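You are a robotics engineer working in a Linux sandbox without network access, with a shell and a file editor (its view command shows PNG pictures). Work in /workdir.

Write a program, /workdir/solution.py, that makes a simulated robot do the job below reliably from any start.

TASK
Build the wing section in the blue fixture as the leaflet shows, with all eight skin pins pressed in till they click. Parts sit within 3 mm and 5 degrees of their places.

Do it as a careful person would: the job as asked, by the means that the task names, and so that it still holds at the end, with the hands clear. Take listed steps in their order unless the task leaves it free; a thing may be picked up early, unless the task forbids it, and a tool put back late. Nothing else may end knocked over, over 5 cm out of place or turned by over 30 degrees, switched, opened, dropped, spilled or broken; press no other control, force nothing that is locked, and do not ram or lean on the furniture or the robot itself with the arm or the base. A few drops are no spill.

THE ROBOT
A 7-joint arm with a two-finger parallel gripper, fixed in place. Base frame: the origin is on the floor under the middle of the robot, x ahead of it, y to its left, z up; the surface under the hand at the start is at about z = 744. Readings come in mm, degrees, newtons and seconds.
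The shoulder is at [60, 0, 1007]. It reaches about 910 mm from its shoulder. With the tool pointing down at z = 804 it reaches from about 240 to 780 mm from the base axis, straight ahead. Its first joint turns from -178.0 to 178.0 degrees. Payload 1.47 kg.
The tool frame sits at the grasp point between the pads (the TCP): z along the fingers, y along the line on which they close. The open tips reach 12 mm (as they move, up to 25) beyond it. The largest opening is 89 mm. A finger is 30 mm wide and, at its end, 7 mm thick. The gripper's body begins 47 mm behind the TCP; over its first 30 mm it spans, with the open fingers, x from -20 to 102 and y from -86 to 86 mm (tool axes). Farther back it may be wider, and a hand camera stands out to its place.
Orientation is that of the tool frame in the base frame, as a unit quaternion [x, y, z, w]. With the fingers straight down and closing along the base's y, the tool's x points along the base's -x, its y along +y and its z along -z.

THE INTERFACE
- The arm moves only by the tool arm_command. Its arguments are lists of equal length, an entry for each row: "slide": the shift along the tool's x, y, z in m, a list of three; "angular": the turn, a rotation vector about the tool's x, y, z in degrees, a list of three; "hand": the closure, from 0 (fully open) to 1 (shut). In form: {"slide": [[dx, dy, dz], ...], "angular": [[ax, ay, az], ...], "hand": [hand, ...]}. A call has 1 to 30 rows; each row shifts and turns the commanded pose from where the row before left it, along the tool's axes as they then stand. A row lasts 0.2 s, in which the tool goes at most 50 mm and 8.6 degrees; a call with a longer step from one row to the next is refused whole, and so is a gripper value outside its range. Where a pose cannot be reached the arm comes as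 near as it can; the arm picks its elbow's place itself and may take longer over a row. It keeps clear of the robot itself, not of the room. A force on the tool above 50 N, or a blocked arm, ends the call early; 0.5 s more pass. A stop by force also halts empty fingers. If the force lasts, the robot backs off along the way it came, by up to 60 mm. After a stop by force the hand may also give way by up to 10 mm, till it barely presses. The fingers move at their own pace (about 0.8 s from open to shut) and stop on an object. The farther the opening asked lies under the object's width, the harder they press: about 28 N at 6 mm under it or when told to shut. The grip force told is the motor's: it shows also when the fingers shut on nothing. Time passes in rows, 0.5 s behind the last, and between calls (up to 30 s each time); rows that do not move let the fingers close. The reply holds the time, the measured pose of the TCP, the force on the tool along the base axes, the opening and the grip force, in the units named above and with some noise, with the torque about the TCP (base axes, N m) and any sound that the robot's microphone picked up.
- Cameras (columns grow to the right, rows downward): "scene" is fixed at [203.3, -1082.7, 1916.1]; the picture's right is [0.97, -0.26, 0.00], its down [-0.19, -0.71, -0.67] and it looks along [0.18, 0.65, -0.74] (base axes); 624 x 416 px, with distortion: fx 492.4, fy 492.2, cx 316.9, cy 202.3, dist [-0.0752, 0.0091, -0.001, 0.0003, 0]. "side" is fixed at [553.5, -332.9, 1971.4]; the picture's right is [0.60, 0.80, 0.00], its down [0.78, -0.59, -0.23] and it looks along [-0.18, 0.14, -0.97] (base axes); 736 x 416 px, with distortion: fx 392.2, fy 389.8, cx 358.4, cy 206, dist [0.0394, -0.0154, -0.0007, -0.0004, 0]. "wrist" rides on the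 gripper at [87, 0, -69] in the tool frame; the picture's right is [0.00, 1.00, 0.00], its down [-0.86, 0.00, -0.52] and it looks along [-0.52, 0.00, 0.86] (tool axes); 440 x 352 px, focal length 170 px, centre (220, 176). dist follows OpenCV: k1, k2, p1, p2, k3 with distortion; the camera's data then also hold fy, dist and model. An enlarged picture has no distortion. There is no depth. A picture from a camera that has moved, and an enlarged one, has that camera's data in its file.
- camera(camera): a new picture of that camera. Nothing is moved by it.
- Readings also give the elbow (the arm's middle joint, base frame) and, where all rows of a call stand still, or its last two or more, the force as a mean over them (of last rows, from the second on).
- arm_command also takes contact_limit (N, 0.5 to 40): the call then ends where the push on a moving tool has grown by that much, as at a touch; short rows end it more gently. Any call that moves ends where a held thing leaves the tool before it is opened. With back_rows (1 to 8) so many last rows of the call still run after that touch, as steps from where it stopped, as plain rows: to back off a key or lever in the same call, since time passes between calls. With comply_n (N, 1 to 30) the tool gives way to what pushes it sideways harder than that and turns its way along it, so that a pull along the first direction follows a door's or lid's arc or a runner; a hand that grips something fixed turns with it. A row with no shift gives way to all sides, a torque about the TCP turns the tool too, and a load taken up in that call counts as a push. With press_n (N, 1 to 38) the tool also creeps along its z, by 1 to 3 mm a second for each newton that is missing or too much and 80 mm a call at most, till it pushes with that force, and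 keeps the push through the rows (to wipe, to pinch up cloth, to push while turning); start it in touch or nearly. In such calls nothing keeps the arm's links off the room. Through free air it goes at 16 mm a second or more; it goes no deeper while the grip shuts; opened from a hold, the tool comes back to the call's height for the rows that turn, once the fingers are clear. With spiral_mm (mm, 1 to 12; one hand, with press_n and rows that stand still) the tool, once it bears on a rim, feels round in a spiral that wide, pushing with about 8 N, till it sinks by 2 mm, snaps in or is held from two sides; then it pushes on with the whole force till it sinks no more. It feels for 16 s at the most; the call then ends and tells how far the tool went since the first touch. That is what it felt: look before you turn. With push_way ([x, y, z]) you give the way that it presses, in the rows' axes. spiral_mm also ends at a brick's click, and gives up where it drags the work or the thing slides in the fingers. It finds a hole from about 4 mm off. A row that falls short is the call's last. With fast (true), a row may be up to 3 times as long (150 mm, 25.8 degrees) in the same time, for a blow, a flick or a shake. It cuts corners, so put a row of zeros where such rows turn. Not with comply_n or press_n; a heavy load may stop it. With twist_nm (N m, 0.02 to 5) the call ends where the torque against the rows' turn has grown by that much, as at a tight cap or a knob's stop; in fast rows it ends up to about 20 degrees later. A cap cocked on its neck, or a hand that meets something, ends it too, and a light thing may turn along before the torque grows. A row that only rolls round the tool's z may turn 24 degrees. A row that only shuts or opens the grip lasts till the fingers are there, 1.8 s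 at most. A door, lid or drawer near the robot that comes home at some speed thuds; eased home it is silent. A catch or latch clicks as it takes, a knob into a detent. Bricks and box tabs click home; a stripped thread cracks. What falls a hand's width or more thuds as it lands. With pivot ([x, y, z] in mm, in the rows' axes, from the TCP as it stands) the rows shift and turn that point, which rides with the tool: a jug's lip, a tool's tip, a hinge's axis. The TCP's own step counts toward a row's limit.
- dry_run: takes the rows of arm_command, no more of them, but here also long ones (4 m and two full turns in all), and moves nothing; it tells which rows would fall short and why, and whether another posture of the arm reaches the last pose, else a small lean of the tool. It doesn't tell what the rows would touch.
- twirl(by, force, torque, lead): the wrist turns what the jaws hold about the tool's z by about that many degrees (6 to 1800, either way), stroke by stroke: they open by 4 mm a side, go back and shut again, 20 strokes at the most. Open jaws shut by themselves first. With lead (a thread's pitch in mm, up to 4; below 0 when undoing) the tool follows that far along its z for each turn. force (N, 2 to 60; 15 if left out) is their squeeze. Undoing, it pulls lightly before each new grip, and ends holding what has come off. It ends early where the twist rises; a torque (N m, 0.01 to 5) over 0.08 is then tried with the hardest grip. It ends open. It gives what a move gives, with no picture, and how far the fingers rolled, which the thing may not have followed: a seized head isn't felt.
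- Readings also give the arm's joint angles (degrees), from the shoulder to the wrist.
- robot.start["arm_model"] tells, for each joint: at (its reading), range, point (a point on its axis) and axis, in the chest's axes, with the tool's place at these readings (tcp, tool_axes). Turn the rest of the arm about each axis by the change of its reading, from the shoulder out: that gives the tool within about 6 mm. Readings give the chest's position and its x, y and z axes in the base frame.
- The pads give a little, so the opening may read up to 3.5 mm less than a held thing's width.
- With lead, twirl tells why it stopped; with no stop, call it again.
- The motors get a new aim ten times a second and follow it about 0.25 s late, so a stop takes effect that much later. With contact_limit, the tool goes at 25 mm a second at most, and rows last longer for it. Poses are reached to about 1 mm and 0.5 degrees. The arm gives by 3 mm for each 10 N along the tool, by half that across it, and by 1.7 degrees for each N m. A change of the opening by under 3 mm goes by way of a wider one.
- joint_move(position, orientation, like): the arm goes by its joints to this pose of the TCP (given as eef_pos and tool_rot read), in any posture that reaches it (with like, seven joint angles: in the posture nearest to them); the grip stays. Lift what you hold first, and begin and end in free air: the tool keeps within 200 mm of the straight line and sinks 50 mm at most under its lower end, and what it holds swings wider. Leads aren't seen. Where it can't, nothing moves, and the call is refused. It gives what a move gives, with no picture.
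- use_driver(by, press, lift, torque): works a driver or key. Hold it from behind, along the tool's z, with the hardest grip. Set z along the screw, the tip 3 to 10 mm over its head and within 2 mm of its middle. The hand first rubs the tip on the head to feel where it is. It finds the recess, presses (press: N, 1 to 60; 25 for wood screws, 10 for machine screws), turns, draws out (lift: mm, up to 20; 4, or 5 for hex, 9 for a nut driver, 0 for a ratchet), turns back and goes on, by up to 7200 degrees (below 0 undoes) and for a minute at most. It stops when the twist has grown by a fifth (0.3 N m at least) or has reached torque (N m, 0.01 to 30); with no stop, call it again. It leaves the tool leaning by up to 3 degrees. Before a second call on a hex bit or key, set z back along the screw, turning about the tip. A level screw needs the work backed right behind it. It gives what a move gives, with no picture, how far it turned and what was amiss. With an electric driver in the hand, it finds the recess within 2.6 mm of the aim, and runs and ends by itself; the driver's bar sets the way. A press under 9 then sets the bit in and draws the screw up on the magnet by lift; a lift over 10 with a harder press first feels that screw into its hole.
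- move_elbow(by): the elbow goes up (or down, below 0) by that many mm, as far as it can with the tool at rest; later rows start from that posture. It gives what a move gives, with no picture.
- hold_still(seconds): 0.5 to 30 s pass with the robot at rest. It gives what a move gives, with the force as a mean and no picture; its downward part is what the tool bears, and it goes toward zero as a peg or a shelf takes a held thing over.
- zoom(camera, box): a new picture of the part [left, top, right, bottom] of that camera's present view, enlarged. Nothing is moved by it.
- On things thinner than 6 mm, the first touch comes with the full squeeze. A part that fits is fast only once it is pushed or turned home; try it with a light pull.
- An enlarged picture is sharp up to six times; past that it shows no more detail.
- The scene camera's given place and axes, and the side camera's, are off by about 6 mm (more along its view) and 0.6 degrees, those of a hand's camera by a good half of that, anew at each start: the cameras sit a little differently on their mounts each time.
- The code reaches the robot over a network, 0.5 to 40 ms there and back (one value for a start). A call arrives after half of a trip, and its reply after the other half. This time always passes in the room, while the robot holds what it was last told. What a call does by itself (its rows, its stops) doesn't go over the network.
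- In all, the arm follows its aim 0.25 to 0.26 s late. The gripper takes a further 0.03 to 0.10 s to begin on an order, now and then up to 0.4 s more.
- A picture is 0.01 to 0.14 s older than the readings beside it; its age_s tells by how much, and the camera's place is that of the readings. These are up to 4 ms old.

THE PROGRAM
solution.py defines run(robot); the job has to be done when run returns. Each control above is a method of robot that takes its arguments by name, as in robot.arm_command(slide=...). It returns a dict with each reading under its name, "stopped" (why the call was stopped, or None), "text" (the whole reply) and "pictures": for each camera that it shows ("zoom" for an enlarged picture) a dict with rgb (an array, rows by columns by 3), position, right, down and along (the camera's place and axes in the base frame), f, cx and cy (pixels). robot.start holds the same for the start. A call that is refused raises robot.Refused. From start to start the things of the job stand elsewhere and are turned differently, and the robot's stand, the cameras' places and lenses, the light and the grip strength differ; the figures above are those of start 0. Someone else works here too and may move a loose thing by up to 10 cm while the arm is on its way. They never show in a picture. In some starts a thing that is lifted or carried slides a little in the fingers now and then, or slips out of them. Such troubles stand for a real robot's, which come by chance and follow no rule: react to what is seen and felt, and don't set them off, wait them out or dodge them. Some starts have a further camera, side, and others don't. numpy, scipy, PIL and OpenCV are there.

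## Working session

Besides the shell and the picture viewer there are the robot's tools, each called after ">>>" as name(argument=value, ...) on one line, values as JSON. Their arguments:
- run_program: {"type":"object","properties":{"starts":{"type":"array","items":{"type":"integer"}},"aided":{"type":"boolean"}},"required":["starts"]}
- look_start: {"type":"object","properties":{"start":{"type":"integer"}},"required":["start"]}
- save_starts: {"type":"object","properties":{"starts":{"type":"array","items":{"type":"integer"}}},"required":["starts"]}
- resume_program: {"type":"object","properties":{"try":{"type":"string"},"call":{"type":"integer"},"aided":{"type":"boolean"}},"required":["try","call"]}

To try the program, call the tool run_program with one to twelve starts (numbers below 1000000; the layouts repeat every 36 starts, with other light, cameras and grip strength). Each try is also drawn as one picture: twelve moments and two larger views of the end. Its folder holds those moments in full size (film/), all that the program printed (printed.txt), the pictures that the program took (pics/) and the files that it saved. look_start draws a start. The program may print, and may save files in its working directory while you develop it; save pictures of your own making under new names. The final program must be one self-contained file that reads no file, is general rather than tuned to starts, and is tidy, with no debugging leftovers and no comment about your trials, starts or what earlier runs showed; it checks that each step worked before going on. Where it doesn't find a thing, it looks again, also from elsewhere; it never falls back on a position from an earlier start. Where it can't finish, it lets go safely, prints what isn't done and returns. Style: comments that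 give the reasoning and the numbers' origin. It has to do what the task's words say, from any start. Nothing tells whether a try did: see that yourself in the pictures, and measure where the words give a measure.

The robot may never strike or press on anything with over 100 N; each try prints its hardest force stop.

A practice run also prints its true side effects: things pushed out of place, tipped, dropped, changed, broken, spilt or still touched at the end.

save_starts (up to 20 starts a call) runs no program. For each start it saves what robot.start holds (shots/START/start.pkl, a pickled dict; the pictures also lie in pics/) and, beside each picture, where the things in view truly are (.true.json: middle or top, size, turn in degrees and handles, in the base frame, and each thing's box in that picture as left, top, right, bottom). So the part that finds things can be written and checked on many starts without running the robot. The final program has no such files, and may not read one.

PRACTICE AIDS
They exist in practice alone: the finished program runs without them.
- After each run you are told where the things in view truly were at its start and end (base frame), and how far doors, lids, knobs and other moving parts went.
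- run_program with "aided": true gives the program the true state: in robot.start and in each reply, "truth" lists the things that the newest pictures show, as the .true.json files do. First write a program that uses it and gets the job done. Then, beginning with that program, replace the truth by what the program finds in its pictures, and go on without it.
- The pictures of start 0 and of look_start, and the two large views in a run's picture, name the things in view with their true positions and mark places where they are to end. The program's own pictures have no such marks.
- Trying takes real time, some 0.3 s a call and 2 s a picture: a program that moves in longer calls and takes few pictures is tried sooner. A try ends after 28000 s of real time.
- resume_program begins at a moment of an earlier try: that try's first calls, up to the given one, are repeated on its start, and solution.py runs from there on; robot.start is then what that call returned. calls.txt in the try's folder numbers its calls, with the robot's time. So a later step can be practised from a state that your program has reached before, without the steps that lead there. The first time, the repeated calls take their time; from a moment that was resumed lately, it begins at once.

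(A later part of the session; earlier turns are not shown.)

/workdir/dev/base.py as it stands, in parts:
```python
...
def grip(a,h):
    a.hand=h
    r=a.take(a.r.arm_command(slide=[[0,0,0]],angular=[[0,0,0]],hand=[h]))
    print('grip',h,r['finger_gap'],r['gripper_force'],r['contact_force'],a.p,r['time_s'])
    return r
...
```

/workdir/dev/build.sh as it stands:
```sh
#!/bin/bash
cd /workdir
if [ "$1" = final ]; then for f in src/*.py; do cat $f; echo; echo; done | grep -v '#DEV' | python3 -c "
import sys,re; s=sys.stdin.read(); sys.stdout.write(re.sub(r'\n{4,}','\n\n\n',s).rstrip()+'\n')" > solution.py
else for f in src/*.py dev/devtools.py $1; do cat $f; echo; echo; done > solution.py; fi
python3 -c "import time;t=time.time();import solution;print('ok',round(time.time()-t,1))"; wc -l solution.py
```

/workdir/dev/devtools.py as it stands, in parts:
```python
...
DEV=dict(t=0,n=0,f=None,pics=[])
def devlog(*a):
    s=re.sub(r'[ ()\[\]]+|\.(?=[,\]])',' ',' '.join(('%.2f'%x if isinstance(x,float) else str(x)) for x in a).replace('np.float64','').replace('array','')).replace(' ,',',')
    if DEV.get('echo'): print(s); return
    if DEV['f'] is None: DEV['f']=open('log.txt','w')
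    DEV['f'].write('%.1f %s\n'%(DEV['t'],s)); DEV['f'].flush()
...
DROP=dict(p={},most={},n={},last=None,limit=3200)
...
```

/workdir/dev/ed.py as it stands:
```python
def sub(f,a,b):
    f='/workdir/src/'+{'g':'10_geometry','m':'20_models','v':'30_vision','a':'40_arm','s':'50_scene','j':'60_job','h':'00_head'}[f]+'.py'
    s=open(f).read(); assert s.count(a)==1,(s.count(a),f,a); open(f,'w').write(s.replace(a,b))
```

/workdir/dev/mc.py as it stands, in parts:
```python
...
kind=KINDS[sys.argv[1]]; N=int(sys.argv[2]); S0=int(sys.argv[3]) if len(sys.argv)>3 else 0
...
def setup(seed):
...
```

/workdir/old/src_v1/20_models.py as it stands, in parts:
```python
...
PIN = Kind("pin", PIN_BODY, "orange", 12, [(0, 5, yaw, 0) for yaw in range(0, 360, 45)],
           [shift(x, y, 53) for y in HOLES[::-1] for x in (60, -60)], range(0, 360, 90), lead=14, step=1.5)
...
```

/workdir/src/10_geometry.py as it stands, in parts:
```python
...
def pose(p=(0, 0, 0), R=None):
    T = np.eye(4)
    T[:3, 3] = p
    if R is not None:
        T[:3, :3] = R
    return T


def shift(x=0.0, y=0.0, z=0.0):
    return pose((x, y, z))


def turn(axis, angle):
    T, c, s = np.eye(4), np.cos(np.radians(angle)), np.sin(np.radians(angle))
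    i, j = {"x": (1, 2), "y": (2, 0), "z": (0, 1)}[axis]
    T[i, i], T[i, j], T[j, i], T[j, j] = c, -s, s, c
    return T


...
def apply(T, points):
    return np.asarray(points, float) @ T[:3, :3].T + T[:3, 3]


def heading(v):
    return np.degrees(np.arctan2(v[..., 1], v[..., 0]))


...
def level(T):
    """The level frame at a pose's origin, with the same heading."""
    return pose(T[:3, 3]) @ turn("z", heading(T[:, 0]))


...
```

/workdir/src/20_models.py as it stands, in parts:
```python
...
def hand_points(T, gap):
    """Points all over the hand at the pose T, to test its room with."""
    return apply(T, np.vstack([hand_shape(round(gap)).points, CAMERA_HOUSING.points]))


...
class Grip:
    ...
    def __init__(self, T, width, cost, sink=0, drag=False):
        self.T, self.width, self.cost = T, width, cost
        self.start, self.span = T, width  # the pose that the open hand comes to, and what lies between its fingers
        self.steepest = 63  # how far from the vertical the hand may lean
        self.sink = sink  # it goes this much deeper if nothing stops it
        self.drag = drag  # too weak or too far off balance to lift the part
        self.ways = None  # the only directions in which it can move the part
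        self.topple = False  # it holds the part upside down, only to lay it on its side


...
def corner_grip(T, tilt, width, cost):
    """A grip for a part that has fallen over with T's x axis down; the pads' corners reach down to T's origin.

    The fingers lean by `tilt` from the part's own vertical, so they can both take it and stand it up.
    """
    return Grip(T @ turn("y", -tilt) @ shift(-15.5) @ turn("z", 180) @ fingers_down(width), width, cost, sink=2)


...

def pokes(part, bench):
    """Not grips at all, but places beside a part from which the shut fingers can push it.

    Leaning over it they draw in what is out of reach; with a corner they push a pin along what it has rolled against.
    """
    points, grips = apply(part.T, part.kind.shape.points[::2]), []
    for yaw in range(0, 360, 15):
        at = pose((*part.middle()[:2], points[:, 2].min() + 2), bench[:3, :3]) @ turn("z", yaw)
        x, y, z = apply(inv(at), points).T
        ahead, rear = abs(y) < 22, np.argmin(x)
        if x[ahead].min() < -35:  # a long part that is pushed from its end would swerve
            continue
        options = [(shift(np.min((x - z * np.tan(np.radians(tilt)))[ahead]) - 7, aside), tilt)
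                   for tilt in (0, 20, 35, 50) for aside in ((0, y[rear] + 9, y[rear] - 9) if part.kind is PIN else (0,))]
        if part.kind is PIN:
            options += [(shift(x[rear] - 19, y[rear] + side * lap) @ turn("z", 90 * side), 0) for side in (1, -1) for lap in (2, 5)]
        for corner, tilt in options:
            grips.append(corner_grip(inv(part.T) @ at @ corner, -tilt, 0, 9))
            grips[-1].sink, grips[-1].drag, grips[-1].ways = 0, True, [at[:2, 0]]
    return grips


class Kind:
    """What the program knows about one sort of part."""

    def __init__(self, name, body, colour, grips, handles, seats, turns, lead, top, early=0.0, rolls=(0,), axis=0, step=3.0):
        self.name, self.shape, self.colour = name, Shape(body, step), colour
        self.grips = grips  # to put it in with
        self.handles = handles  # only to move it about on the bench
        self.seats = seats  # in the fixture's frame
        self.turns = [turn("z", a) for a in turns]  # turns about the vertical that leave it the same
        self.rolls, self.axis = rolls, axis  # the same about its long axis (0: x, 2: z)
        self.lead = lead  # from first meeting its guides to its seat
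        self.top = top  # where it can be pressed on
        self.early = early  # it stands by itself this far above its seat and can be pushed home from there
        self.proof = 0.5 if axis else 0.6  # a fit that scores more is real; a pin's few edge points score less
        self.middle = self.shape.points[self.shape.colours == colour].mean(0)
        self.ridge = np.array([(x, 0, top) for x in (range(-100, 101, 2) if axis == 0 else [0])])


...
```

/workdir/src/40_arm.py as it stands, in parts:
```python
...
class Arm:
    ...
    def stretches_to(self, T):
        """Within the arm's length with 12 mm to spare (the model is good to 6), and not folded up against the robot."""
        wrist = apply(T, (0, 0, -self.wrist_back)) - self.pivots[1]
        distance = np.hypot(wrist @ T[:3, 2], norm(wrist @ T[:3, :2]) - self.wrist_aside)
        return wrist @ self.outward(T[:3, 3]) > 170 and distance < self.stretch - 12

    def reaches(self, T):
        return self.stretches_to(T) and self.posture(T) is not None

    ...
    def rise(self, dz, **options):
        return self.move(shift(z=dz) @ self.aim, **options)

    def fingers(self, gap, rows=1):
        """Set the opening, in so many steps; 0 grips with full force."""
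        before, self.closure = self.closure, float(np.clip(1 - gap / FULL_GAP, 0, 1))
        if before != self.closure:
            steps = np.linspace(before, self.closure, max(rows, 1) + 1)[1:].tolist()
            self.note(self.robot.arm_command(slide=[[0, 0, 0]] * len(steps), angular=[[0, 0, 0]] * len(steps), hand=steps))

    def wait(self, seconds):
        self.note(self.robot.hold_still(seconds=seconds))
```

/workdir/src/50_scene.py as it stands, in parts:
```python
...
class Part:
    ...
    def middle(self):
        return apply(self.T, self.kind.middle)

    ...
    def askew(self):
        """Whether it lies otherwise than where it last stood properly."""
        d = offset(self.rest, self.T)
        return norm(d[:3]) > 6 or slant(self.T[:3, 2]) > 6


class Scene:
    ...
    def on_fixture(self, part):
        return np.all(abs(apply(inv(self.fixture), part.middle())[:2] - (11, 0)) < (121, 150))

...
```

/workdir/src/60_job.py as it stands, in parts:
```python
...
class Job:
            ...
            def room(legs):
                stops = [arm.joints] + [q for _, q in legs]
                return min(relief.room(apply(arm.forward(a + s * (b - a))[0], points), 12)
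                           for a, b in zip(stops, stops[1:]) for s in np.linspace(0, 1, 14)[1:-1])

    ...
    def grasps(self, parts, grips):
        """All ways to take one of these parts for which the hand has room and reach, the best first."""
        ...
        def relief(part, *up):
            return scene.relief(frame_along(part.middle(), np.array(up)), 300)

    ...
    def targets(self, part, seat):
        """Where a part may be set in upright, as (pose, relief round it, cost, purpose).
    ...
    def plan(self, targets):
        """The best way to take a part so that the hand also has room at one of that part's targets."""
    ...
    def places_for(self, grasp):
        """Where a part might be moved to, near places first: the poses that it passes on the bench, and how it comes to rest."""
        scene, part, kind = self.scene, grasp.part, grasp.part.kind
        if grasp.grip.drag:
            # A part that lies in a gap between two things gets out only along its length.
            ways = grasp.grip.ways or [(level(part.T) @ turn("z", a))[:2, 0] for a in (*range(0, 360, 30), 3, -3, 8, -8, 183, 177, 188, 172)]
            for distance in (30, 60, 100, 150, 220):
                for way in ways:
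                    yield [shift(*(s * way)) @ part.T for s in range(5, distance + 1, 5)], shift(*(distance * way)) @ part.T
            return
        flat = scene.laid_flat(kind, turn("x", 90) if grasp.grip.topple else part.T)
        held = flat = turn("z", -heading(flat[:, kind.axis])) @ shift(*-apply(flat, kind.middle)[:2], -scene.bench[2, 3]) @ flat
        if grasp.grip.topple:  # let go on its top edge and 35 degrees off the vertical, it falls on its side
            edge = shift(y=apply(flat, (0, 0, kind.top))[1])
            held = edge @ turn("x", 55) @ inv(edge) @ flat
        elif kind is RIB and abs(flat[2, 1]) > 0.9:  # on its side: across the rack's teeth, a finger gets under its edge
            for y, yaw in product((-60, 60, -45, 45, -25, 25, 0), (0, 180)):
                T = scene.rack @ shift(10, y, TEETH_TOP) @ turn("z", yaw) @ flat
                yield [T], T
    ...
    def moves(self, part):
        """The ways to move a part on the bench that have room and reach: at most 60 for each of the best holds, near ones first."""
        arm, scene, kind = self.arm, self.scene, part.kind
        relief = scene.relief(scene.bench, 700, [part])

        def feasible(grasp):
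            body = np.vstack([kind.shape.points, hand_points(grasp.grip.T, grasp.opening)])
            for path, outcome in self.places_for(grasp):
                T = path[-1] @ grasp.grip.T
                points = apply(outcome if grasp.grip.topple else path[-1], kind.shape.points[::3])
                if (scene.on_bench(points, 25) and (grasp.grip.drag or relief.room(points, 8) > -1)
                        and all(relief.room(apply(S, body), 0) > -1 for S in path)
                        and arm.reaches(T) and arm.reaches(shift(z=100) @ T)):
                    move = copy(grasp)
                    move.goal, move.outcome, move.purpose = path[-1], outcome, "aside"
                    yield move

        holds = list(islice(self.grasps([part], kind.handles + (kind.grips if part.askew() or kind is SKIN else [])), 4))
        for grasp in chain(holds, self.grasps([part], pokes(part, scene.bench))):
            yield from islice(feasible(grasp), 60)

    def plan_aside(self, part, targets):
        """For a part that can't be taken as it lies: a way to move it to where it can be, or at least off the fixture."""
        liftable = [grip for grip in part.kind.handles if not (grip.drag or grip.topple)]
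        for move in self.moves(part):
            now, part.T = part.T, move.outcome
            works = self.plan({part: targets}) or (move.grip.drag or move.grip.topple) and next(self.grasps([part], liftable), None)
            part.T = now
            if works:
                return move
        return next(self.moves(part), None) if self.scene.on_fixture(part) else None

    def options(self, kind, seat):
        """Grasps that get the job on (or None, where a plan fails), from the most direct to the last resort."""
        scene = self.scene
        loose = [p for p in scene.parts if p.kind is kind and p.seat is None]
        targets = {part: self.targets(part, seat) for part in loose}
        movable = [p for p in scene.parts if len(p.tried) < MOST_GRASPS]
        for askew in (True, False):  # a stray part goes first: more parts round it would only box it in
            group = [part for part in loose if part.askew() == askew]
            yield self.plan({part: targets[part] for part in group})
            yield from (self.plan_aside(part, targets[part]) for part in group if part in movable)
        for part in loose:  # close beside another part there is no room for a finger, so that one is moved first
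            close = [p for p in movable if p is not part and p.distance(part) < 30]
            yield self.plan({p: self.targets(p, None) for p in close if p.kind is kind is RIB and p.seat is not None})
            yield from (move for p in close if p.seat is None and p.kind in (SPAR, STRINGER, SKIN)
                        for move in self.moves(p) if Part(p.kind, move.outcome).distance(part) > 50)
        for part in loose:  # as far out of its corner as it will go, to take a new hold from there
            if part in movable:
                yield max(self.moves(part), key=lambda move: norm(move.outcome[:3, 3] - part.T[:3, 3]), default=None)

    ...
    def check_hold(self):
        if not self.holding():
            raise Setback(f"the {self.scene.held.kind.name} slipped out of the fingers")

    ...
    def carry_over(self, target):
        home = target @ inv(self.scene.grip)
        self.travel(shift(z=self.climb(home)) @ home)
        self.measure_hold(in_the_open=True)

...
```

View /workdir/pics/s1.png

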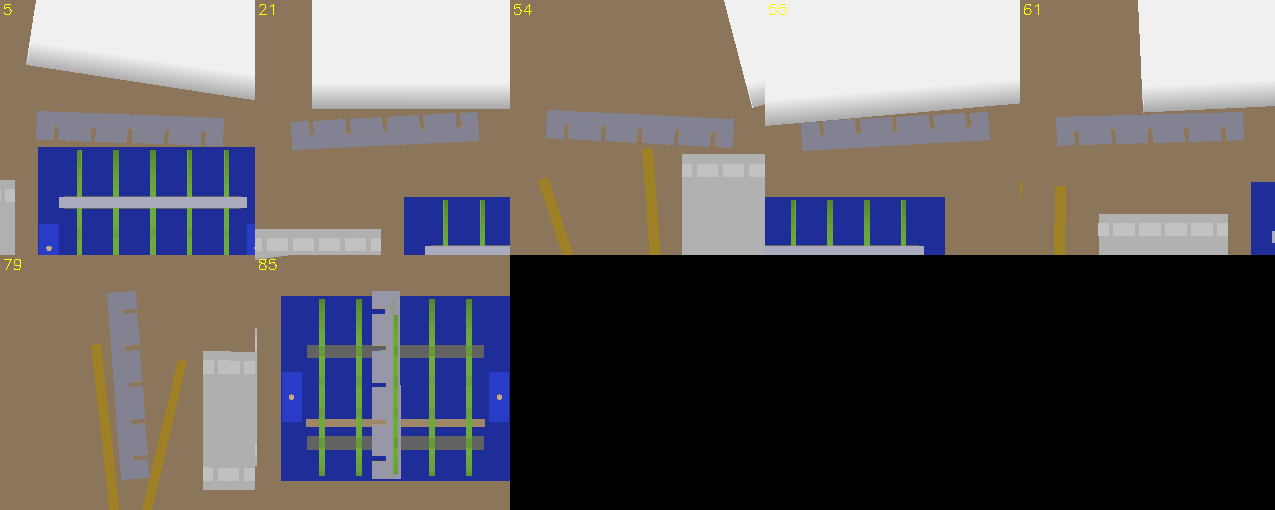

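```bash
cd /workdir; cat dev/nat.py; python3 dev/nat.py 011 | tail -70; grep -h "Trying again" runs/026*/printed.txt
```

```text
import glob,re,sys
for f in sorted(glob.glob('runs/0[1-9]*/log.txt')):
    if f[5:8]<sys.argv[1]: continue
    L=[l.rstrip() for l in open(f)]; tg=None; drop=False; out=[]; n=0; kind=None
    for i,l in enumerate(L):
        w=l.split()
        if w[1] in('plan','ASIDE','STAND'): kind=w[2]
        if w[1]=='grasped': tg=float(w[0]); drop=False; n+=1
        if w[1]=='DROP': drop=True
        if w[1]=='SETBACK' and not drop and ('slipped' in l or 'left the tool' in l):
            h=next((x.split() for x in L[i:] if x.split()[1]=='hunt'),None)
            out.append('%s+%.1f%s'%(kind,float(w[0])-tg,' ['+' '.join(str(round(float(a))) for a in h[3:6])+']' if h else ''))
    if out: print(f.split('/')[1],n,'grasps:',', '.join(out))
011_start17 5 grasps: rib+2.6 [1 300 13]
012_start41 90 grasps: rib+1.5 [-8 307 12], rib+3.7 [-1 292 13]
012_start44 9 grasps: rib+39.9 [6 0 6]
013_start48 9 grasps: rib+5.1 [21 -25 16]
013_start49 13 grasps: rib+5.6 [-20 24 15], rib+2.5 [-9 265 -4], rib+4.0 [-5 265 -4]
013_start55 14 grasps: rib+2.6 [21 95 9], rib+4.3 [29 72 15], spar+2.9 [118 -115 14], spar+2.9 [60 -168 24]
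013_start80 13 grasps: rib+3.8 [-8 295 13], spar+4.2 [320 -410 -12]
014_start108 20 grasps: stringer+3.0 [-50 382 -6], pin+7.3 [157 -227 -6]
014_start112 11 grasps: rib+5.7 [26 15 15]
015_start144 12 grasps: spar+2.9 [18 -217 -12]
015_start146 13 grasps: spar+5.1 [-28 124 41]
016_start152 9 grasps: rib+3.3 [-7 333 -4]
016_start157 10 grasps: rib+3.3 [-5 299 -3], spar+3.6 [3 366 -5]
016_start158 5 grasps: rib+3.1 [-5 192 21]
017_start112 21 grasps: skin+3.9 [-28 -351 -12]
017_start144 20 grasps: rib+5.6 [6 152 -9], rib+8.0 [0 96 0]
017_start152 21 grasps: pin+9.1 [106 -186 -6], pin+10.3 [20 -179 -6]
017_start157 21 grasps: rib+6.6 [1 -95 9], pin+8.0 [2 -214 -6]
017_start48 20 grasps: pin+7.9 [59 -192 -6]
017_start49 23 grasps: stringer+6.4 [-32 400 -6], skin+3.8 [23 -344 -12], skin+4.0 [22 -344 -12], pin+7.5 [-31 -196 -6]
017_start55 20 grasps: pin+5.8 [-39 -392 -6]
017_start80 18 grasps: rib+8.5 [0 -48 0]
018_start157 5 grasps: rib+10.3 [-1 96 -1]
018_start55 6 grasps: rib+9.7 [2 -95 8]
019_start181 19 grasps: spar+3.7 [54 -173 -12]
019_start182 20 grasps: rib+9.6 [0 -96 0], rib+8.8 [0 48 0], pin+8.6 [32 -216 -6]
019_start184 22 grasps: pin+6.3 [-109 -313 -6], pin+5.0 [-68 -245 -6]
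019_start187 21 grasps: spar+3.9 [8 -228 -12], pin+10.1 [64 -437 -6]
019_start188 7 grasps: spar+7.5 [272 -361 -5]
019_start190 25 grasps: spar+4.3 [-25 -206 -5], spar+2.3 [151 -91 -12], stringer+6.3 [53 364 1], pin+7.5 [80 -194 -6]
020_start188 22 grasps: rib+4.6 [54 67 15], rib+2.5 [-5 232 12]
020_start192 19 grasps: stringer+2.4 [-32 471 -4]
020_start193 19 grasps: rib+4.7 [1 -95 8], stringer+2.5 [-48 467 -6], pin+4.4 [-57 -368 -6]
020_start194 22 grasps: rib+2.3 [-7 231 -4]
020_start197 26 grasps: spar+2.5 [18 -201 -5], spar+2.5 [0 -234 -12], pin+4.3 [-38 -397 -6]
020_start198 23 grasps: pin+4.3 [115 -308 -6], pin+14.4 [18 -37 59], pin+4.1 [4 -41 59]
027_start300 19 grasps: rib+4.1 [48 -24 16]
027_start303 21 grasps: pin+7.7 [-38 -68 59]
027_start305 20 grasps: rib+3.7 [10 82 15]
027_start324 21 grasps: pin+5.6 [-12 -221 -6], pin+7.4 [-160 -183 -6]
027_start325 3 grasps: rib+4.6 [8 11 15]
028_start303 21 grasps: spar+2.5 [-17 -183 -12], pin+5.2 [-59 -243 -6]
028_start325 20 grasps: pin+6.0 [52 -220 -6]
030_start336 15 grasps: spar+2.6 [-27 -229 -5]
030_start340 13 grasps: skin+3.8 [35 -345 -12]
030_start341 10 grasps: rib+2.4 [-6 231 -5]
030_start360 20 grasps: rib+3.4 [-4 337 13], rib+4.0 [53 219 14], rib+2.3 [-10 329 13], skin+2.6 [214 -366 -12]
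030_start361 13 grasps: stringer+2.4 [31 472 -6]
Trying again: the fingers shut to 0.2 mm, not on the stringer
Trying again: the fingers met something on the way down to a stringer
Trying again: stopped on the way: the held thing left the tool; the commanded pose is now the measured one
Trying again: the fingers shut to 0.1 mm, not on the stringer
Trying again: the stringer does not lie between the fingers as planned
```

```bash
cd /workdir; export OMP_NUM_THREADS=1 OPENBLAS_NUM_THREADS=1; cp -r src old/src_1730; python3 - <<'E'
exec(open('dev/ed.py').read())
s=open('src/20_models.py').read()
a=s.index('def pokes('); b=s.index('class Kind')
new='''def pokes(part):
    """Not grips at all, but places beside a part from which the shut fingers can push it.

    Leaning over it they draw in what is out of reach; with a corner they push a pin along what it has rolled against.
    """
    points, grips = apply(part.T, part.kind.shape.points[::2]), []
    for yaw in range(0, 360, 15):
        at = shift(*part.middle()[:2], points[:, 2].min() + 2) @ turn("z", heading(part.T[:, part.kind.axis]) + yaw)
        x, y, z = apply(inv(at), points).T
        ahead, rear = abs(y) < 22, np.argmin(x)
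        if x[ahead].min() > -35:
            options = [(shift(np.min((x - z * np.tan(np.radians(tilt)))[ahead]) - 7, aside), tilt)
                       for tilt in (0, 20, 35, 50) for aside in ((0, y[rear] + 9, y[rear] - 9) if part.kind is PIN else (0,))]
        else:  # from its end a long part goes straight only before the flat of a finger
            options = [(shift(x[rear] - 14) @ turn("z", side) @ shift(back), tilt)
                       for side in (90, -90) for back in (15, 5) for tilt in (0, 20, 35) if yaw % 180 == 0]
        if part.kind is PIN:
            options += [(shift(x[rear] - 19, y[rear] + side * lap) @ turn("z", 90 * side), 0) for side in (1, -1) for lap in (2, 5)]
        for corner, tilt in options:
            grips.append(corner_grip(inv(part.T) @ at @ corner, -tilt, 0, 9 + 3 * (x[ahead].min() < -35)))
            grips[-1].sink, grips[-1].drag, grips[-1].way = 0, True, heading(at[:, 0])
    return grips


'''
open('src/20_models.py','w').write(s[:a]+new+s[b:])
sub('m','''        self.ways = None  # the only directions in which it can move the part
''','''        self.way = None  # the heading in which a poke pushes
''')
sub('j','pokes(part, scene.bench)','pokes(part)')
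sub('j','''            # A part that lies in a gap between two things gets out only along its length.
            ways = grasp.grip.ways or [(level(part.T) @ turn("z", a))[:2, 0] for a in (*range(0, 360, 30), 3, -3, 8, -8, 183, 177, 188, 172)]
            for distance in (30, 60, 100, 150, 220):
                for way in ways:
                    yield [shift(*(s * way)) @ part.T for s in range(5, distance + 1, 5)], shift(*(distance * way)) @ part.T
            return
''','''            # Out of a gap between two things there is only a narrow fan of ways, along the part's length.
            fan = np.array([0, 3, -3, 8, -8])
            ways = grasp.grip.way + fan if not grasp.grip.width else heading(part.T[:, 0]) + np.r_[fan, 180 + fan, 30:180:30, 210:360:30]
            for distance, way in product((30, 60, 100, 150, 220, 300), ways):
                path = [pose(s * turn("z", way)[:3, 0]) @ part.T for s in range(5, distance + 1, 5)]
                yield path, path[-1]
            return
''')
E
grep -n "pokes(" dev/*.py | head; cat > dev/v3.py <<'E'
import sys; seeds=[int(a) for a in sys.argv[3:]]; sys.argv=['',sys.argv[1],'1','0']+([sys.argv[2]] if sys.argv[2]!='-' else [])
exec(open('dev/mc.py').read().rsplit("if __name__",1)[0])
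for seed in seeds:
    run,job,sc,part,n=setup(seed); print('==',seed); DEV['echo']=True; sim(job,kind,9)
E
time python3 dev/v3.py spar wide 5 21 54 55 61 79 85
```

```text
dev/u10.py:6:    H=list(job.grasps([part],kind.handles+kind.grips)); P=list(job.grasps([part],pokes(part,sc.bench)))
dev/u10.py:7:    print('   holds',len(H),'pokes',len(P),'of',len(pokes(part,sc.bench)),[ (round(float(heading(np.r_[g.grip.ways[0],0]@sc.fixture[:3,:3]))),round(float(slant(-g.above(0)[:3,2])))) for g in P][:10])
== 5
GIVEUP 1
== 21
GIVEUP 0
== 54
 0.3 plan spar 34. -220. -12  grip 24. 0. 35  z 0. -0. -1  w 14 roll 0 slant 0 open 28 cost 0.46
 0.3 ASIDE stringer 23. 461. -6  grip 0. 0. 21  z 0. -0. -1  w 12 roll 0 slant 0 open 26 cost 0.12 drag -34. 443. -6  
 1.4 ASIDE spar 135. 398. -5  grip -10. -24. 55  z -0.1 0.8 0.6 w 0 roll 0 slant 35 open 0 cost 13.47 drag 105. 393. -5  
 1.9 ASIDE stringer -34. 443. -6  grip 37. -37. 20  z 0. -0. -1  w 0 roll 0 slant 0 open 0 cost 9.33 drag -59. 460. -6  
GIVEUP 2
== 55
GIVEUP 0
== 61
 0.3 plan spar 59. -168. -12  grip 24. 0. 44  z 0. -0. -1  w 14 roll 0 slant 0 open 28 cost 1.36
 0.4 ASIDE stringer 56. 370. -6  grip 96. 0. 21  z 0. -0. -1  w 12 roll 0 slant 0 open 26 cost 2.11 drag -4. 374. -6  
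GIVEUP 0
== 79
 0.8 ASIDE stringer -40. 403. -6  grip -136. -16. 25  z -0. 0.6 -0.8 w 0 roll 0 slant 35 open 0 cost 16.47 drag 171. 343. -6  
 0.1 ASIDE spar 48. 429. -5  grip -53. 22. 18  z -0.7 -0.7 -0. w 36 roll 0 slant 45 open 41 cost 16.71 drag 23. 412. -5  
 2.6 ASIDE spar 23. 412. -5  grip -14. 23. 18  z -0.4 -0.9 -0. w 36 roll 0 slant 25 open 50 cost 4.33 carry 41. 158. 15  
 0.5 plan spar 41. 155. -8  grip -72. -0. 35  z 0. 0. -1  w 14 roll 40 slant 5 open 71 cost 11.14
done
== 85
11.5 ASIDE spar 3. -232. -11  grip -48. 0. 35  z 0. -0. -1  w 14 roll 0 slant 0 open 28 cost 1.77 drag 222. -221. -11  
 2.7 ASIDE spar 222. -221. -11  grip -96. 0. 35  z 0. -0. -1  w 14 roll 0 slant 0 open 28 cost 2.68 drag 3. -232. -11  
11.5 ASIDE spar 3. -232. -11  grip 0. 0. 35  z 0. -0. -1  w 14 roll 0 slant 0 open 28 cost 0.80 drag 222. -244. -11  
 6.5 ASIDE spar 222. -244. -11  grip 0. 0. 54  z 0. -0. -1  w 14 roll 0 slant 0 open 24 cost 2.53 drag 3. -255. -11  
 8.6 ASIDE spar 3. -255. -11  grip 48. 0. 54  z 0. -0. -1  w 14 roll 0 slant 0 open 28 cost 3.02 drag 222. -244. -11  
 6.8 ASIDE spar 222. -244. -11  grip -112. 0. 35  z 0. -0. -1  w 14 roll 0 slant 0 open 28 cost 3.02 drag 3. -255. -11  
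 8.8 ASIDE spar 3. -255. -11  grip 0. 0. 35  z 0. -0. -1  w 14 roll 0 slant 0 open 28 cost 3.81 drag 222. -244. -11  
GIVEUP 5
real	1m15.018s
user	1m14.495s
sys	0m0.265s
```

```bash
cd /workdir; export OMP_NUM_THREADS=1 OPENBLAS_NUM_THREADS=1; python3 - <<'E'
exec(open('dev/ed.py').read())
sub('j','''        targets = {part: self.targets(part, seat) for part in loose}
''','''        targets = {part: self.targets(part, seat) for part in loose}
        loose = [part for part in loose if targets[part] or part.askew()]
''')
E
cat > dev/v4.py <<'E'
import sys; seeds=[int(a) for a in sys.argv[3:]]; sys.argv=['',sys.argv[1],'1','0']+([sys.argv[2]] if sys.argv[2]!='-' else [])
exec(open('dev/mc.py').read().rsplit("if __name__",1)[0])
for seed in seeds:
    run,job,sc,part,n=setup(seed); print('==',seed, sc.fixture[:3,3].round(), heading(sc.fixture[:,0])); relief=sc.relief(sc.bench,700,[part]); F=inv(sc.fixture)
    for g in pokes(part):
        if g.cost<10: continue
        T=part.T@g.T; print(apply(F,T[:3,3]).round(),(F@T)[:3,2].round(1),(F@T)[:3,0].round(1),'room',relief.room(hand_points(T,0),1).round(1),'stretch',job.arm.stretches_to(T),job.arm.reaches(T),job.arm.reaches(shift(z=110)@T))
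E
time python3 dev/v4.py spar wide 5 55
```

```text
== 5 [550.  55. 752.] -0.022277603883078742
[ 150. -106.   14.] [-0. -0. -1.] [ 1. -0. -0.] room -20.5 stretch True True True
[ 141. -106.   18.] [ 0.3 -0.  -0.9] [ 0.9 -0.   0.3] room -2.8 stretch True True True
[ 134. -105.   19.] [ 0.6 -0.  -0.8] [ 0.8 -0.   0.6] room -9.9 stretch True True True
[ 160. -106.   14.] [-0. -0. -1.] [ 1. -0. -0.] room -38.0 stretch True True True
[ 151. -106.   18.] [ 0.3 -0.  -0.9] [ 0.9 -0.   0.3] room 2.0 stretch True True True
[ 144. -106.   19.] [ 0.6 -0.  -0.8] [ 0.8 -0.   0.6] room -9.9 stretch True True True
[ 149. -106.   14.] [-0. -0. -1.] [-1.  0.  0.] room 2.0 stretch True False False
[ 159. -106.   18.] [-0.3  0.  -0.9] [-0.9  0.   0.3] room 2.0 stretch False False False
[ 166. -107.   19.] [-0.6  0.  -0.8] [-0.8  0.   0.6] room -72.4 stretch False False False
[ 139. -106.   14.] [-0. -0. -1.] [-1.  0.  0.] room -18.7 stretch True False False
[ 149. -106.   18.] [-0.3  0.  -0.9] [-0.9  0.   0.3] room -7.0 stretch False False False
[ 156. -106.   19.] [-0.6  0.  -0.8] [-0.8  0.   0.6] room -57.7 stretch False False False
[159. 166.  14.] [-0. -0. -1.] [-1.  0.  0.] room 2.0 stretch True True True
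[169. 166.  18.] [-0.3  0.  -0.9] [-0.9  0.   0.3] room 2.0 stretch False False False
[176. 165.  19.] [-0.6  0.  -0.8] [-0.8  0.   0.6] room -29.1 stretch False False False
[149. 166.  14.] [-0. -0. -1.] [-1.  0.  0.] room 2.0 stretch True True True
[159. 166.  18.] [-0.3  0.  -0.9] [-0.9  0.   0.3] room 2.0 stretch False False False
[166. 166.  19.] [-0.6  0.  -0.8] [-0.8  0.   0.6] room -14.1 stretch False False False
[160. 166.  14.] [-0. -0. -1.] [ 1. -0. -0.] room 2.0 stretch True True True
[151. 166.  18.] [ 0.3 -0.  -0.9] [ 0.9 -0.   0.3] room 2.0 stretch True True True
[144. 166.  19.] [ 0.6 -0.  -0.8] [ 0.8 -0.   0.6] room 2.0 stretch True True True
[170. 166.  14.] [-0. -0. -1.] [ 1. -0. -0.] room 2.0 stretch True True True
[161. 166.  18.] [ 0.3 -0.  -0.9] [ 0.9 -0.   0.3] room 2.0 stretch True True True
[154. 166.  19.] [ 0.6 -0.  -0.8] [ 0.8 -0.   0.6] room 2.0 stretch True True True
== 55 [500.  55. 752.] -0.015855146519452735
[211.  51.  14.] [ 0. -0. -1.] [-1.  -0.1 -0. ] room 2.0 stretch True False False
[220.  51.  18.] [-0.3 -0.  -0.9] [-0.9 -0.1  0.3] room -41.5 stretch False False False
[228.  52.  19.] [-0.6 -0.  -0.8] [-0.8 -0.   0.6] room -111.7 stretch False False False
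[201.  50.  14.] [ 0. -0. -1.] [-1.  -0.1 -0. ] room 2.0 stretch True False False
[210.  51.  18.] [-0.3 -0.  -0.9] [-0.9 -0.1  0.3] room -23.8 stretch False False False
[218.  51.  19.] [-0.6 -0.  -0.8] [-0.8 -0.   0.6] room -97.1 stretch False False False
[212.  51.  14.] [ 0. -0. -1.] [1.  0.1 0. ] room -71.6 stretch True True True
[203.  50.  18.] [ 0.3  0.  -0.9] [0.9 0.1 0.3] room 2.0 stretch True True True
[195.  50.  19.] [ 0.6  0.  -0.8] [0.8 0.  0.6] room 0.7 stretch True True True
[222.  52.  14.] [ 0. -0. -1.] [1.  0.1 0. ] room -89.3 stretch True True True
[213.  51.  18.] [ 0.3  0.  -0.9] [0.9 0.1 0.3] room -4.8 stretch True True True
[205.  51.  19.] [ 0.6  0.  -0.8] [0.8 0.  0.6] room 0.7 stretch True True True
[ 228. -221.   14.] [ 0. -0. -1.] [1.  0.1 0. ] room -61.3 stretch True True True
[ 219. -221.   18.] [ 0.3  0.  -0.9] [0.9 0.1 0.3] room 2.0 stretch True True True
[ 211. -222.   19.] [ 0.6  0.  -0.8] [0.8 0.  0.6] room 2.0 stretch True True True
[ 238. -220.   14.] [ 0. -0. -1.] [1.  0.1 0. ] room -78.0 stretch True True True
[ 229. -221.   18.] [ 0.3  0.  -0.9] [0.9 0.1 0.3] room 2.0 stretch True True True
[ 221. -221.   19.] [ 0.6  0.  -0.8] [0.8 0.  0.6] room 2.0 stretch True True True
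[ 227. -221.   14.] [ 0. -0. -1.] [-1.  -0.1 -0. ] room 2.0 stretch True True True
[ 236. -220.   18.] [-0.3 -0.  -0.9] [-0.9 -0.1  0.3] room -30.3 stretch False False False
[ 244. -220.   19.] [-0.6 -0.  -0.8] [-0.8 -0.   0.6] room -101.8 stretch False False False
[ 217. -221.   14.] [ 0. -0. -1.] [-1.  -0.1 -0. ] room 2.0 stretch True True True
[ 226. -221.   18.] [-0.3 -0.  -0.9] [-0.9 -0.1  0.3] room -12.6 stretch False False False
[ 234. -220.   19.] [-0.6 -0.  -0.8] [-0.8 -0.   0.6] room -87.7 stretch False False False
real	0m0.935s
user	0m0.804s
sys	0m0.123s
```

```bash
cd /workdir; export OMP_NUM_THREADS=1 OPENBLAS_NUM_THREADS=1; cat > dev/v4.py <<'E'
import sys; seeds=[int(a) for a in sys.argv[3:]]; sys.argv=['',sys.argv[1],'1','0']+([sys.argv[2]] if sys.argv[2]!='-' else [])
exec(open('dev/mc.py').read().rsplit("if __name__",1)[0])
for seed in seeds:
    run,job,sc,part,n=setup(seed); print('==',seed, sc.fixture[:3,3].round(), heading(sc.fixture[:,0])); relief=sc.relief(sc.bench,700,[part]); F=inv(sc.fixture)
    for g in list(job.grasps([part],pokes(part)))[:5]:
        T=part.T@g.grip.T; print(apply(F,T[:3,3]).round(),(F@T)[:3,2].round(1),g.grip.way)
        hp=hand_points(g.grip.T,0)
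        for path,out in job.places_for(g):
            if len(path)!=60: continue
            a=[relief.room(apply(S,kind.shape.points),0) for S in path]; b=[relief.room(apply(S,hp),0) for S in path]
            print('    part free for',next((i*5 for i,x in enumerate(a) if x<-1),'all'),'hand',next((i*5 for i,x in enumerate(b) if x<-1),'all'),job.arm.reaches(path[-1]@g.grip.T))
    print(len(list(job.moves(part))))
E
time python3 dev/v4.py spar wide 5 55
```

```text
== 5 [550.  55. 752.] -0.022277603883078742
[192.  29.  18.] [ 0.3 -0.  -0.9] 177.87595278900218
    part free for 0 hand 50 True
    part free for 0 hand 45 True
    part free for 0 hand 50 True
    part free for 0 hand 45 True
    part free for 0 hand 45 True
[197.  40.  18.] [ 0.3  0.1 -0.9] -167.12404721099782
    part free for 0 hand 45 True
    part free for 0 hand 45 True
    part free for 0 hand 45 True
    part free for 0 hand 45 True
    part free for 0 hand 50 True
[193.  39.  19.] [ 0.6  0.1 -0.8] -167.12404721099782
    part free for 0 hand 15 True
    part free for 0 hand 15 True
    part free for 0 hand 10 True
    part free for 0 hand 10 True
    part free for 0 hand 15 True
[189.  29.  19.] [ 0.6 -0.  -0.8] 177.87595278900218
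    part free for 0 hand 45 True
    part free for 0 hand 5 True
    part free for 0 hand 25 True
    part free for 0 hand 20 True
    part free for 0 hand 10 True
[196.  17.  18.] [ 0.3 -0.1 -0.9] 162.87595278900218
    part free for 0 hand 55 True
    part free for 0 hand 50 True
    part free for 0 hand 55 True
    part free for 0 hand 50 True
    part free for 0 hand 55 True
0
== 55 [500.  55. 752.] -0.015855146519452735
[ 174. -100.   14.] [ 0. -0. -1.] 18.369693754828234
    part free for 0 hand 50 False
    part free for 0 hand 50 False
    part free for 0 hand 50 False
    part free for 0 hand 50 False
    part free for 0 hand 50 False
0
real	0m1.664s
user	0m1.566s
sys	0m0.096s
```

```bash
cd /workdir; export OMP_NUM_THREADS=1 OPENBLAS_NUM_THREADS=1; python3 - <<'E'
exec(open('dev/ed.py').read())
sub('m','shift(x[rear] - 14) @ turn("z", side)','shift(x[rear] - 19) @ turn("z", side)')
E
time python3 dev/v3.py spar wide 5 21 54 55 61 85
```

```text
== 5
 0.6 ASIDE spar 139. 31. -5  grip 141. 19. 6  z 0. -1. -0  w 0 roll 0 slant 0 open 0 cost 13.29 drag 149. -69. -5  
 1.2 ASIDE spar 149. -69. -5  grip 24. 18. 18  z 0. -1. 0  w 36 roll 0 slant 0 open 41 cost 4.94 carry -31. 158. 15  
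 0.7 plan spar -31. 155. -7  grip 24. -0. 40  z 0. 0. -1  w 14 roll 40 slant 5 open 71 cost 9.99
done
== 21
 0.4 ASIDE spar 236. 176. -5  grip 141. 23. 25  z 0. -0.9 -0.3 w 0 roll 0 slant 20 open 0 cost 15.05 drag 225. 235. -5  
 0.6 ASIDE spar 225. 235. -5  grip -14. 23. 18  z -0.4 -0.9 -0. w 36 roll 0 slant 25 open 43 cost 5.95 carry 42. 159. 16  
 0.5 plan spar 42. 156. -6  grip -72. -0. 37  z 0. 0. -1  w 14 roll 12 slant 33 open 39 cost 10.05
done
== 54
 0.2 plan spar 34. -220. -12  grip 24. 0. 35  z 0. -0. -1  w 14 roll 0 slant 0 open 28 cost 0.46
 0.3 ASIDE stringer 23. 461. -6  grip 0. 0. 21  z 0. -0. -1  w 12 roll 0 slant 0 open 26 cost 0.12 drag -34. 443. -6  
 1.2 ASIDE spar 135. 398. -5  grip -10. -24. 55  z -0.1 0.8 0.6 w 0 roll 0 slant 35 open 0 cost 13.47 drag 105. 393. -5  
 0.2 ASIDE spar 105. 393. -5  grip 141. -24. 0  z 0. 0.8 0.6 w 0 roll 0 slant 35 open 0 cost 17.00 drag 105. 423. -5  
 0.4 ASIDE spar 105. 423. -5  grip 10. -23. 18  z -0.4 0.9 0. w 36 roll 0 slant 25 open 41 cost 6.89 carry -0. 372. 17  
 0.3 plan spar -0. 374. -6  grip -24. -0. 42  z 0. 0. -1  w 14 roll 22 slant 23 open 54 cost 7.43
done
== 55
 1.0 ASIDE spar 236. -84. -5  grip -141. 23. 25  z 0. -0.9 -0.3 w 0 roll 0 slant 20 open 0 cost 15.03 drag 231. -144. -5  
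 1.0 ASIDE spar 231. -144. -5  grip 48. 18. 18  z 0. -1. 0  w 36 roll 0 slant 0 open 41 cost 7.87 carry -0. 159. 17  
 0.9 plan spar -0. 156. -6  grip 72. -0. 40  z 0. 0. -1  w 14 roll 40 slant 5 open 71 cost 12.89
done
== 61
 0.9 ASIDE spar 184. 282. -5  grip -141. 23. 18  z -0. -0.9 0.3 w 0 roll 0 slant 20 open 0 cost 15.08 drag 181. 382. -5  
 0.9 ASIDE spar 181. 382. -5  grip 14. 23. 18  z 0.4 -0.9 0. w 36 roll 0 slant 25 open 43 cost 5.90 carry -42. 159. 17  
 0.8 plan spar -42. 156. -5  grip 24. -0. 40  z 0. 0. -1  w 14 roll 40 slant 5 open 71 cost 10.03
 0.0 plan spar 59. -168. -12  grip 24. 0. 44  z 0. -0. -1  w 14 roll 0 slant 0 open 28 cost 1.36
done
== 85
GIVEUP 2
real	0m15.088s
user	0m14.846s
sys	0m0.211s
```

```bash
cd /workdir; export OMP_NUM_THREADS=1 OPENBLAS_NUM_THREADS=1; cat dev/x_snug.py dev/x_poke.py; (timeout 280 python3 dev/mc.py spar 100 100 wide; cp pics/s1.png pics/m_spar.png; timeout 280 python3 dev/mc.py rib 100 0 wide; cp pics/s1.png pics/m_rib.png)
```

```text
DROP.update(last='rib', limit=1500)
_lower = Job.lower
def lower(self, target):
    part = self.scene.held
    if 'rng' not in DROP: DROP['rng']=np.random.default_rng(int(abs(np.sum(self.robot.start['pictures']['wrist']['rgb'].astype(np.int64)))))
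    rng = DROP['rng']; F = self.scene.fixture; n = 5 - len(self.open_seats(RIB))
    DROP.setdefault('at', rng.integers(1, 5))
    if part.kind is RIB and n == DROP['at'] and not DROP.get('did') and norm(target[:2, 3] - F[:2, 3]) < 110:
        DROP['did'] = 1; arm = self.arm
        self.carry_over(target)
        P = target @ shift(rng.uniform(-15, 15), rng.uniform(-5, 25), 30) @ turn('z', rng.uniform(-3, 3)) @ turn('x', rng.choice([12, 12, -12]))
        arm.move(shift(z=40) @ P @ inv(self.scene.grip)); arm.move(shift(z=rng.uniform(0, 25)) @ P @ inv(self.scene.grip), contact_limit=5)
        devlog('DROP snug'); arm.fingers(self.width + 8); arm.wait(0.5); arm.fingers(0); self.check_hold()
    return _lower(self, target)
Job.lower = lower
DROP.update(p=dict(pin=0.3), most=dict(pin=2), limit=2200)
_plan_aside = Job.plan_aside
def plan_aside(self, part, targets):
    global islice
    if not getattr(part,'poked',0):
        keep = islice; islice = lambda *a: []
        g = _plan_aside(self, part, targets); islice = keep
        if g: part.poked = 1; devlog('FORCED POKE'); return g
    return _plan_aside(self, part, targets)
Job.plan_aside = plan_aside
_devdrop = devdrop
def devdrop(job, where, route=None):
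    part = job.scene.held
    if part is not None and part.kind in (SPAR, STRINGER) and where == 'lift' and norm(part.T[:2, 3]) > 790 and not DROP.get('far'):
        DROP['far'] = 1; arm = job.arm; P = arm.T @ job.scene.grip
        arm.move(shift(z=-55) @ P @ turn('x', 25 * np.sign(P[:3, 1] @ arm.outward(P[:3, 3])) * (part.kind is SPAR)) @ inv(P) @ arm.aim)
        devlog('DROP far', part.kind.name); arm.fingers(job.width + 20); arm.wait(0.5); arm.fingers(0); job.check_hold()
    _devdrop(job, where, route)
Counter({'aside seat': 62, 'seat': 23, 'drag aside seat': 13, 'drag drag aside seat': 1, 'FAIL': 1}) time [ 1.  2. 13.]
172 013_start51 ['drag', 'drag', 'drag', 'drag', 'drag', 'drag', 'drag'] [-41. -27.  19.] radius 409
Counter({'seat': 24, 'aside stand seat': 23, 'aside seat': 18, 'stand seat': 16, 'drag aside stand seat': 8, 'drag aside seat': 4, 'drag stand seat': 3, 'FAIL': 2, 'drag drag aside stand seat': 1, 'drag seat': 1}) time [ 0.  2. 23.]
54 013_start50 ['drag', 'drag'] [ 197. -207.   -9.] radius 788
91 014_start120 ['drag', 'drag'] [242. 244.  -9.] radius 782
```

```bash
cd /workdir; export OMP_NUM_THREADS=1 OPENBLAS_NUM_THREADS=1; python3 - <<'E'
exec(open('dev/ed.py').read())
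sub('j','''        for move in self.moves(part):
            now, part.T = part.T, move.outcome
            works = self.plan({part: targets}) or (move.grip.drag or move.grip.topple) and next(self.grasps([part], liftable), None)
            part.T = now
            if works:
                return move
        return next(self.moves(part), None) if self.scene.on_fixture(part) else None
''','''        now, on_fixture, fallback = part.T, self.scene.on_fixture(part), None
        for move in self.moves(part):
            part.T = move.outcome
            works = self.plan({part: targets}) or (move.grip.drag or move.grip.topple) and next(self.grasps([part], liftable), None)
            if on_fixture and not self.scene.on_fixture(part):
                fallback = fallback or move
            part.T = now
            if works:
                return move
        return fallback
''')
E
python3 dev/v3.py spar wide 85 172; (timeout 200 python3 dev/mc.py stringer 80 0 wide; cp pics/s1.png pics/m_str.png; timeout 200 python3 dev/mc.py rib 60 0 snug; timeout 150 python3 dev/mc.py spar 60 0)
```

```text
== 85
GIVEUP 1
== 172
 2.3 ASIDE spar -40. -43. 19  grip -141. -23. 8  z 0. 0.9 0.3 w 0 roll 0 slant 20 open 0 cost 15.00 drag 20. -42. 19  
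 1.8 ASIDE spar 20. -42. 19  grip 141. -19. 16  z -0. 1. -0  w 0 roll 0 slant 0 open 0 cost 15.94 drag -40. -43. 19  
 2.2 ASIDE spar -40. -43. 19  grip -141. -23. 8  z 0. 0.9 0.3 w 0 roll 0 slant 20 open 0 cost 21.00 drag 20. -42. 19  
 1.8 ASIDE spar 20. -42. 19  grip 141. -19. 16  z -0. 1. -0  w 0 roll 0 slant 0 open 0 cost 21.94 drag -40. -43. 19  
 2.2 ASIDE spar -40. -43. 19  grip -141. -23. 8  z 0. 0.9 0.3 w 0 roll 0 slant 20 open 0 cost 27.00 drag 20. -42. 19  
 1.9 ASIDE spar 20. -42. 19  grip 141. -19. 16  z -0. 1. -0  w 0 roll 0 slant 0 open 0 cost 27.94 drag -40. -43. 19  
 2.2 ASIDE spar -40. -43. 19  grip -141. -23. 8  z 0. 0.9 0.3 w 0 roll 0 slant 20 open 0 cost 33.00 drag 20. -42. 19  
GIVEUP 0
Counter({'seat': 65, 'drag seat': 15}) time [0. 1. 2.]
Counter({'seat': 18, 'stand seat': 11, 'aside stand seat': 10, 'aside seat': 8, 'drag aside stand seat': 7, 'drag aside seat': 3, 'drag stand seat': 2, 'drag drag drag drag aside stand seat': 1}) time [ 0.  1. 24.]
Counter({'aside seat': 45, 'seat': 13, 'drag aside seat': 2}) time [1. 1. 2.]
```

```bash
cd /workdir; cat > dev/x_tail.py <<'E'
DROP.update(last='spar', limit=1600)
_lower = Job.lower
def lower(self, target):
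    part = self.scene.held
    if 'rng' not in DROP: DROP['rng']=np.random.default_rng(int(abs(np.sum(self.robot.start['pictures']['wrist']['rgb'].astype(np.int64)))))
    rng = DROP['rng']; F = self.scene.fixture
    if part.kind is SPAR and not DROP.get('did'):
        DROP['did'] = 1; arm = self.arm
        self.carry_over(target)
        P = arm.T @ self.scene.grip; c = apply(inv(F), P[:3, 3])
        P = pose(F[:3, :3] @ (np.array([rng.uniform(88, 100), rng.uniform(-40, 40), 50]) - c)) @ P
        arm.move(shift(z=35) @ P @ inv(self.scene.grip)); arm.move(P @ inv(self.scene.grip), contact_limit=5)
        devlog('DROP tail'); arm.fingers(self.width + 30); arm.wait(0.5); arm.rise(60); arm.fingers(0); self.check_hold()
    return _lower(self, target)
Job.lower = lower
E
dev/build.sh dev/x_tail.py
```

```text
ok 0.4
2008 solution.py
```

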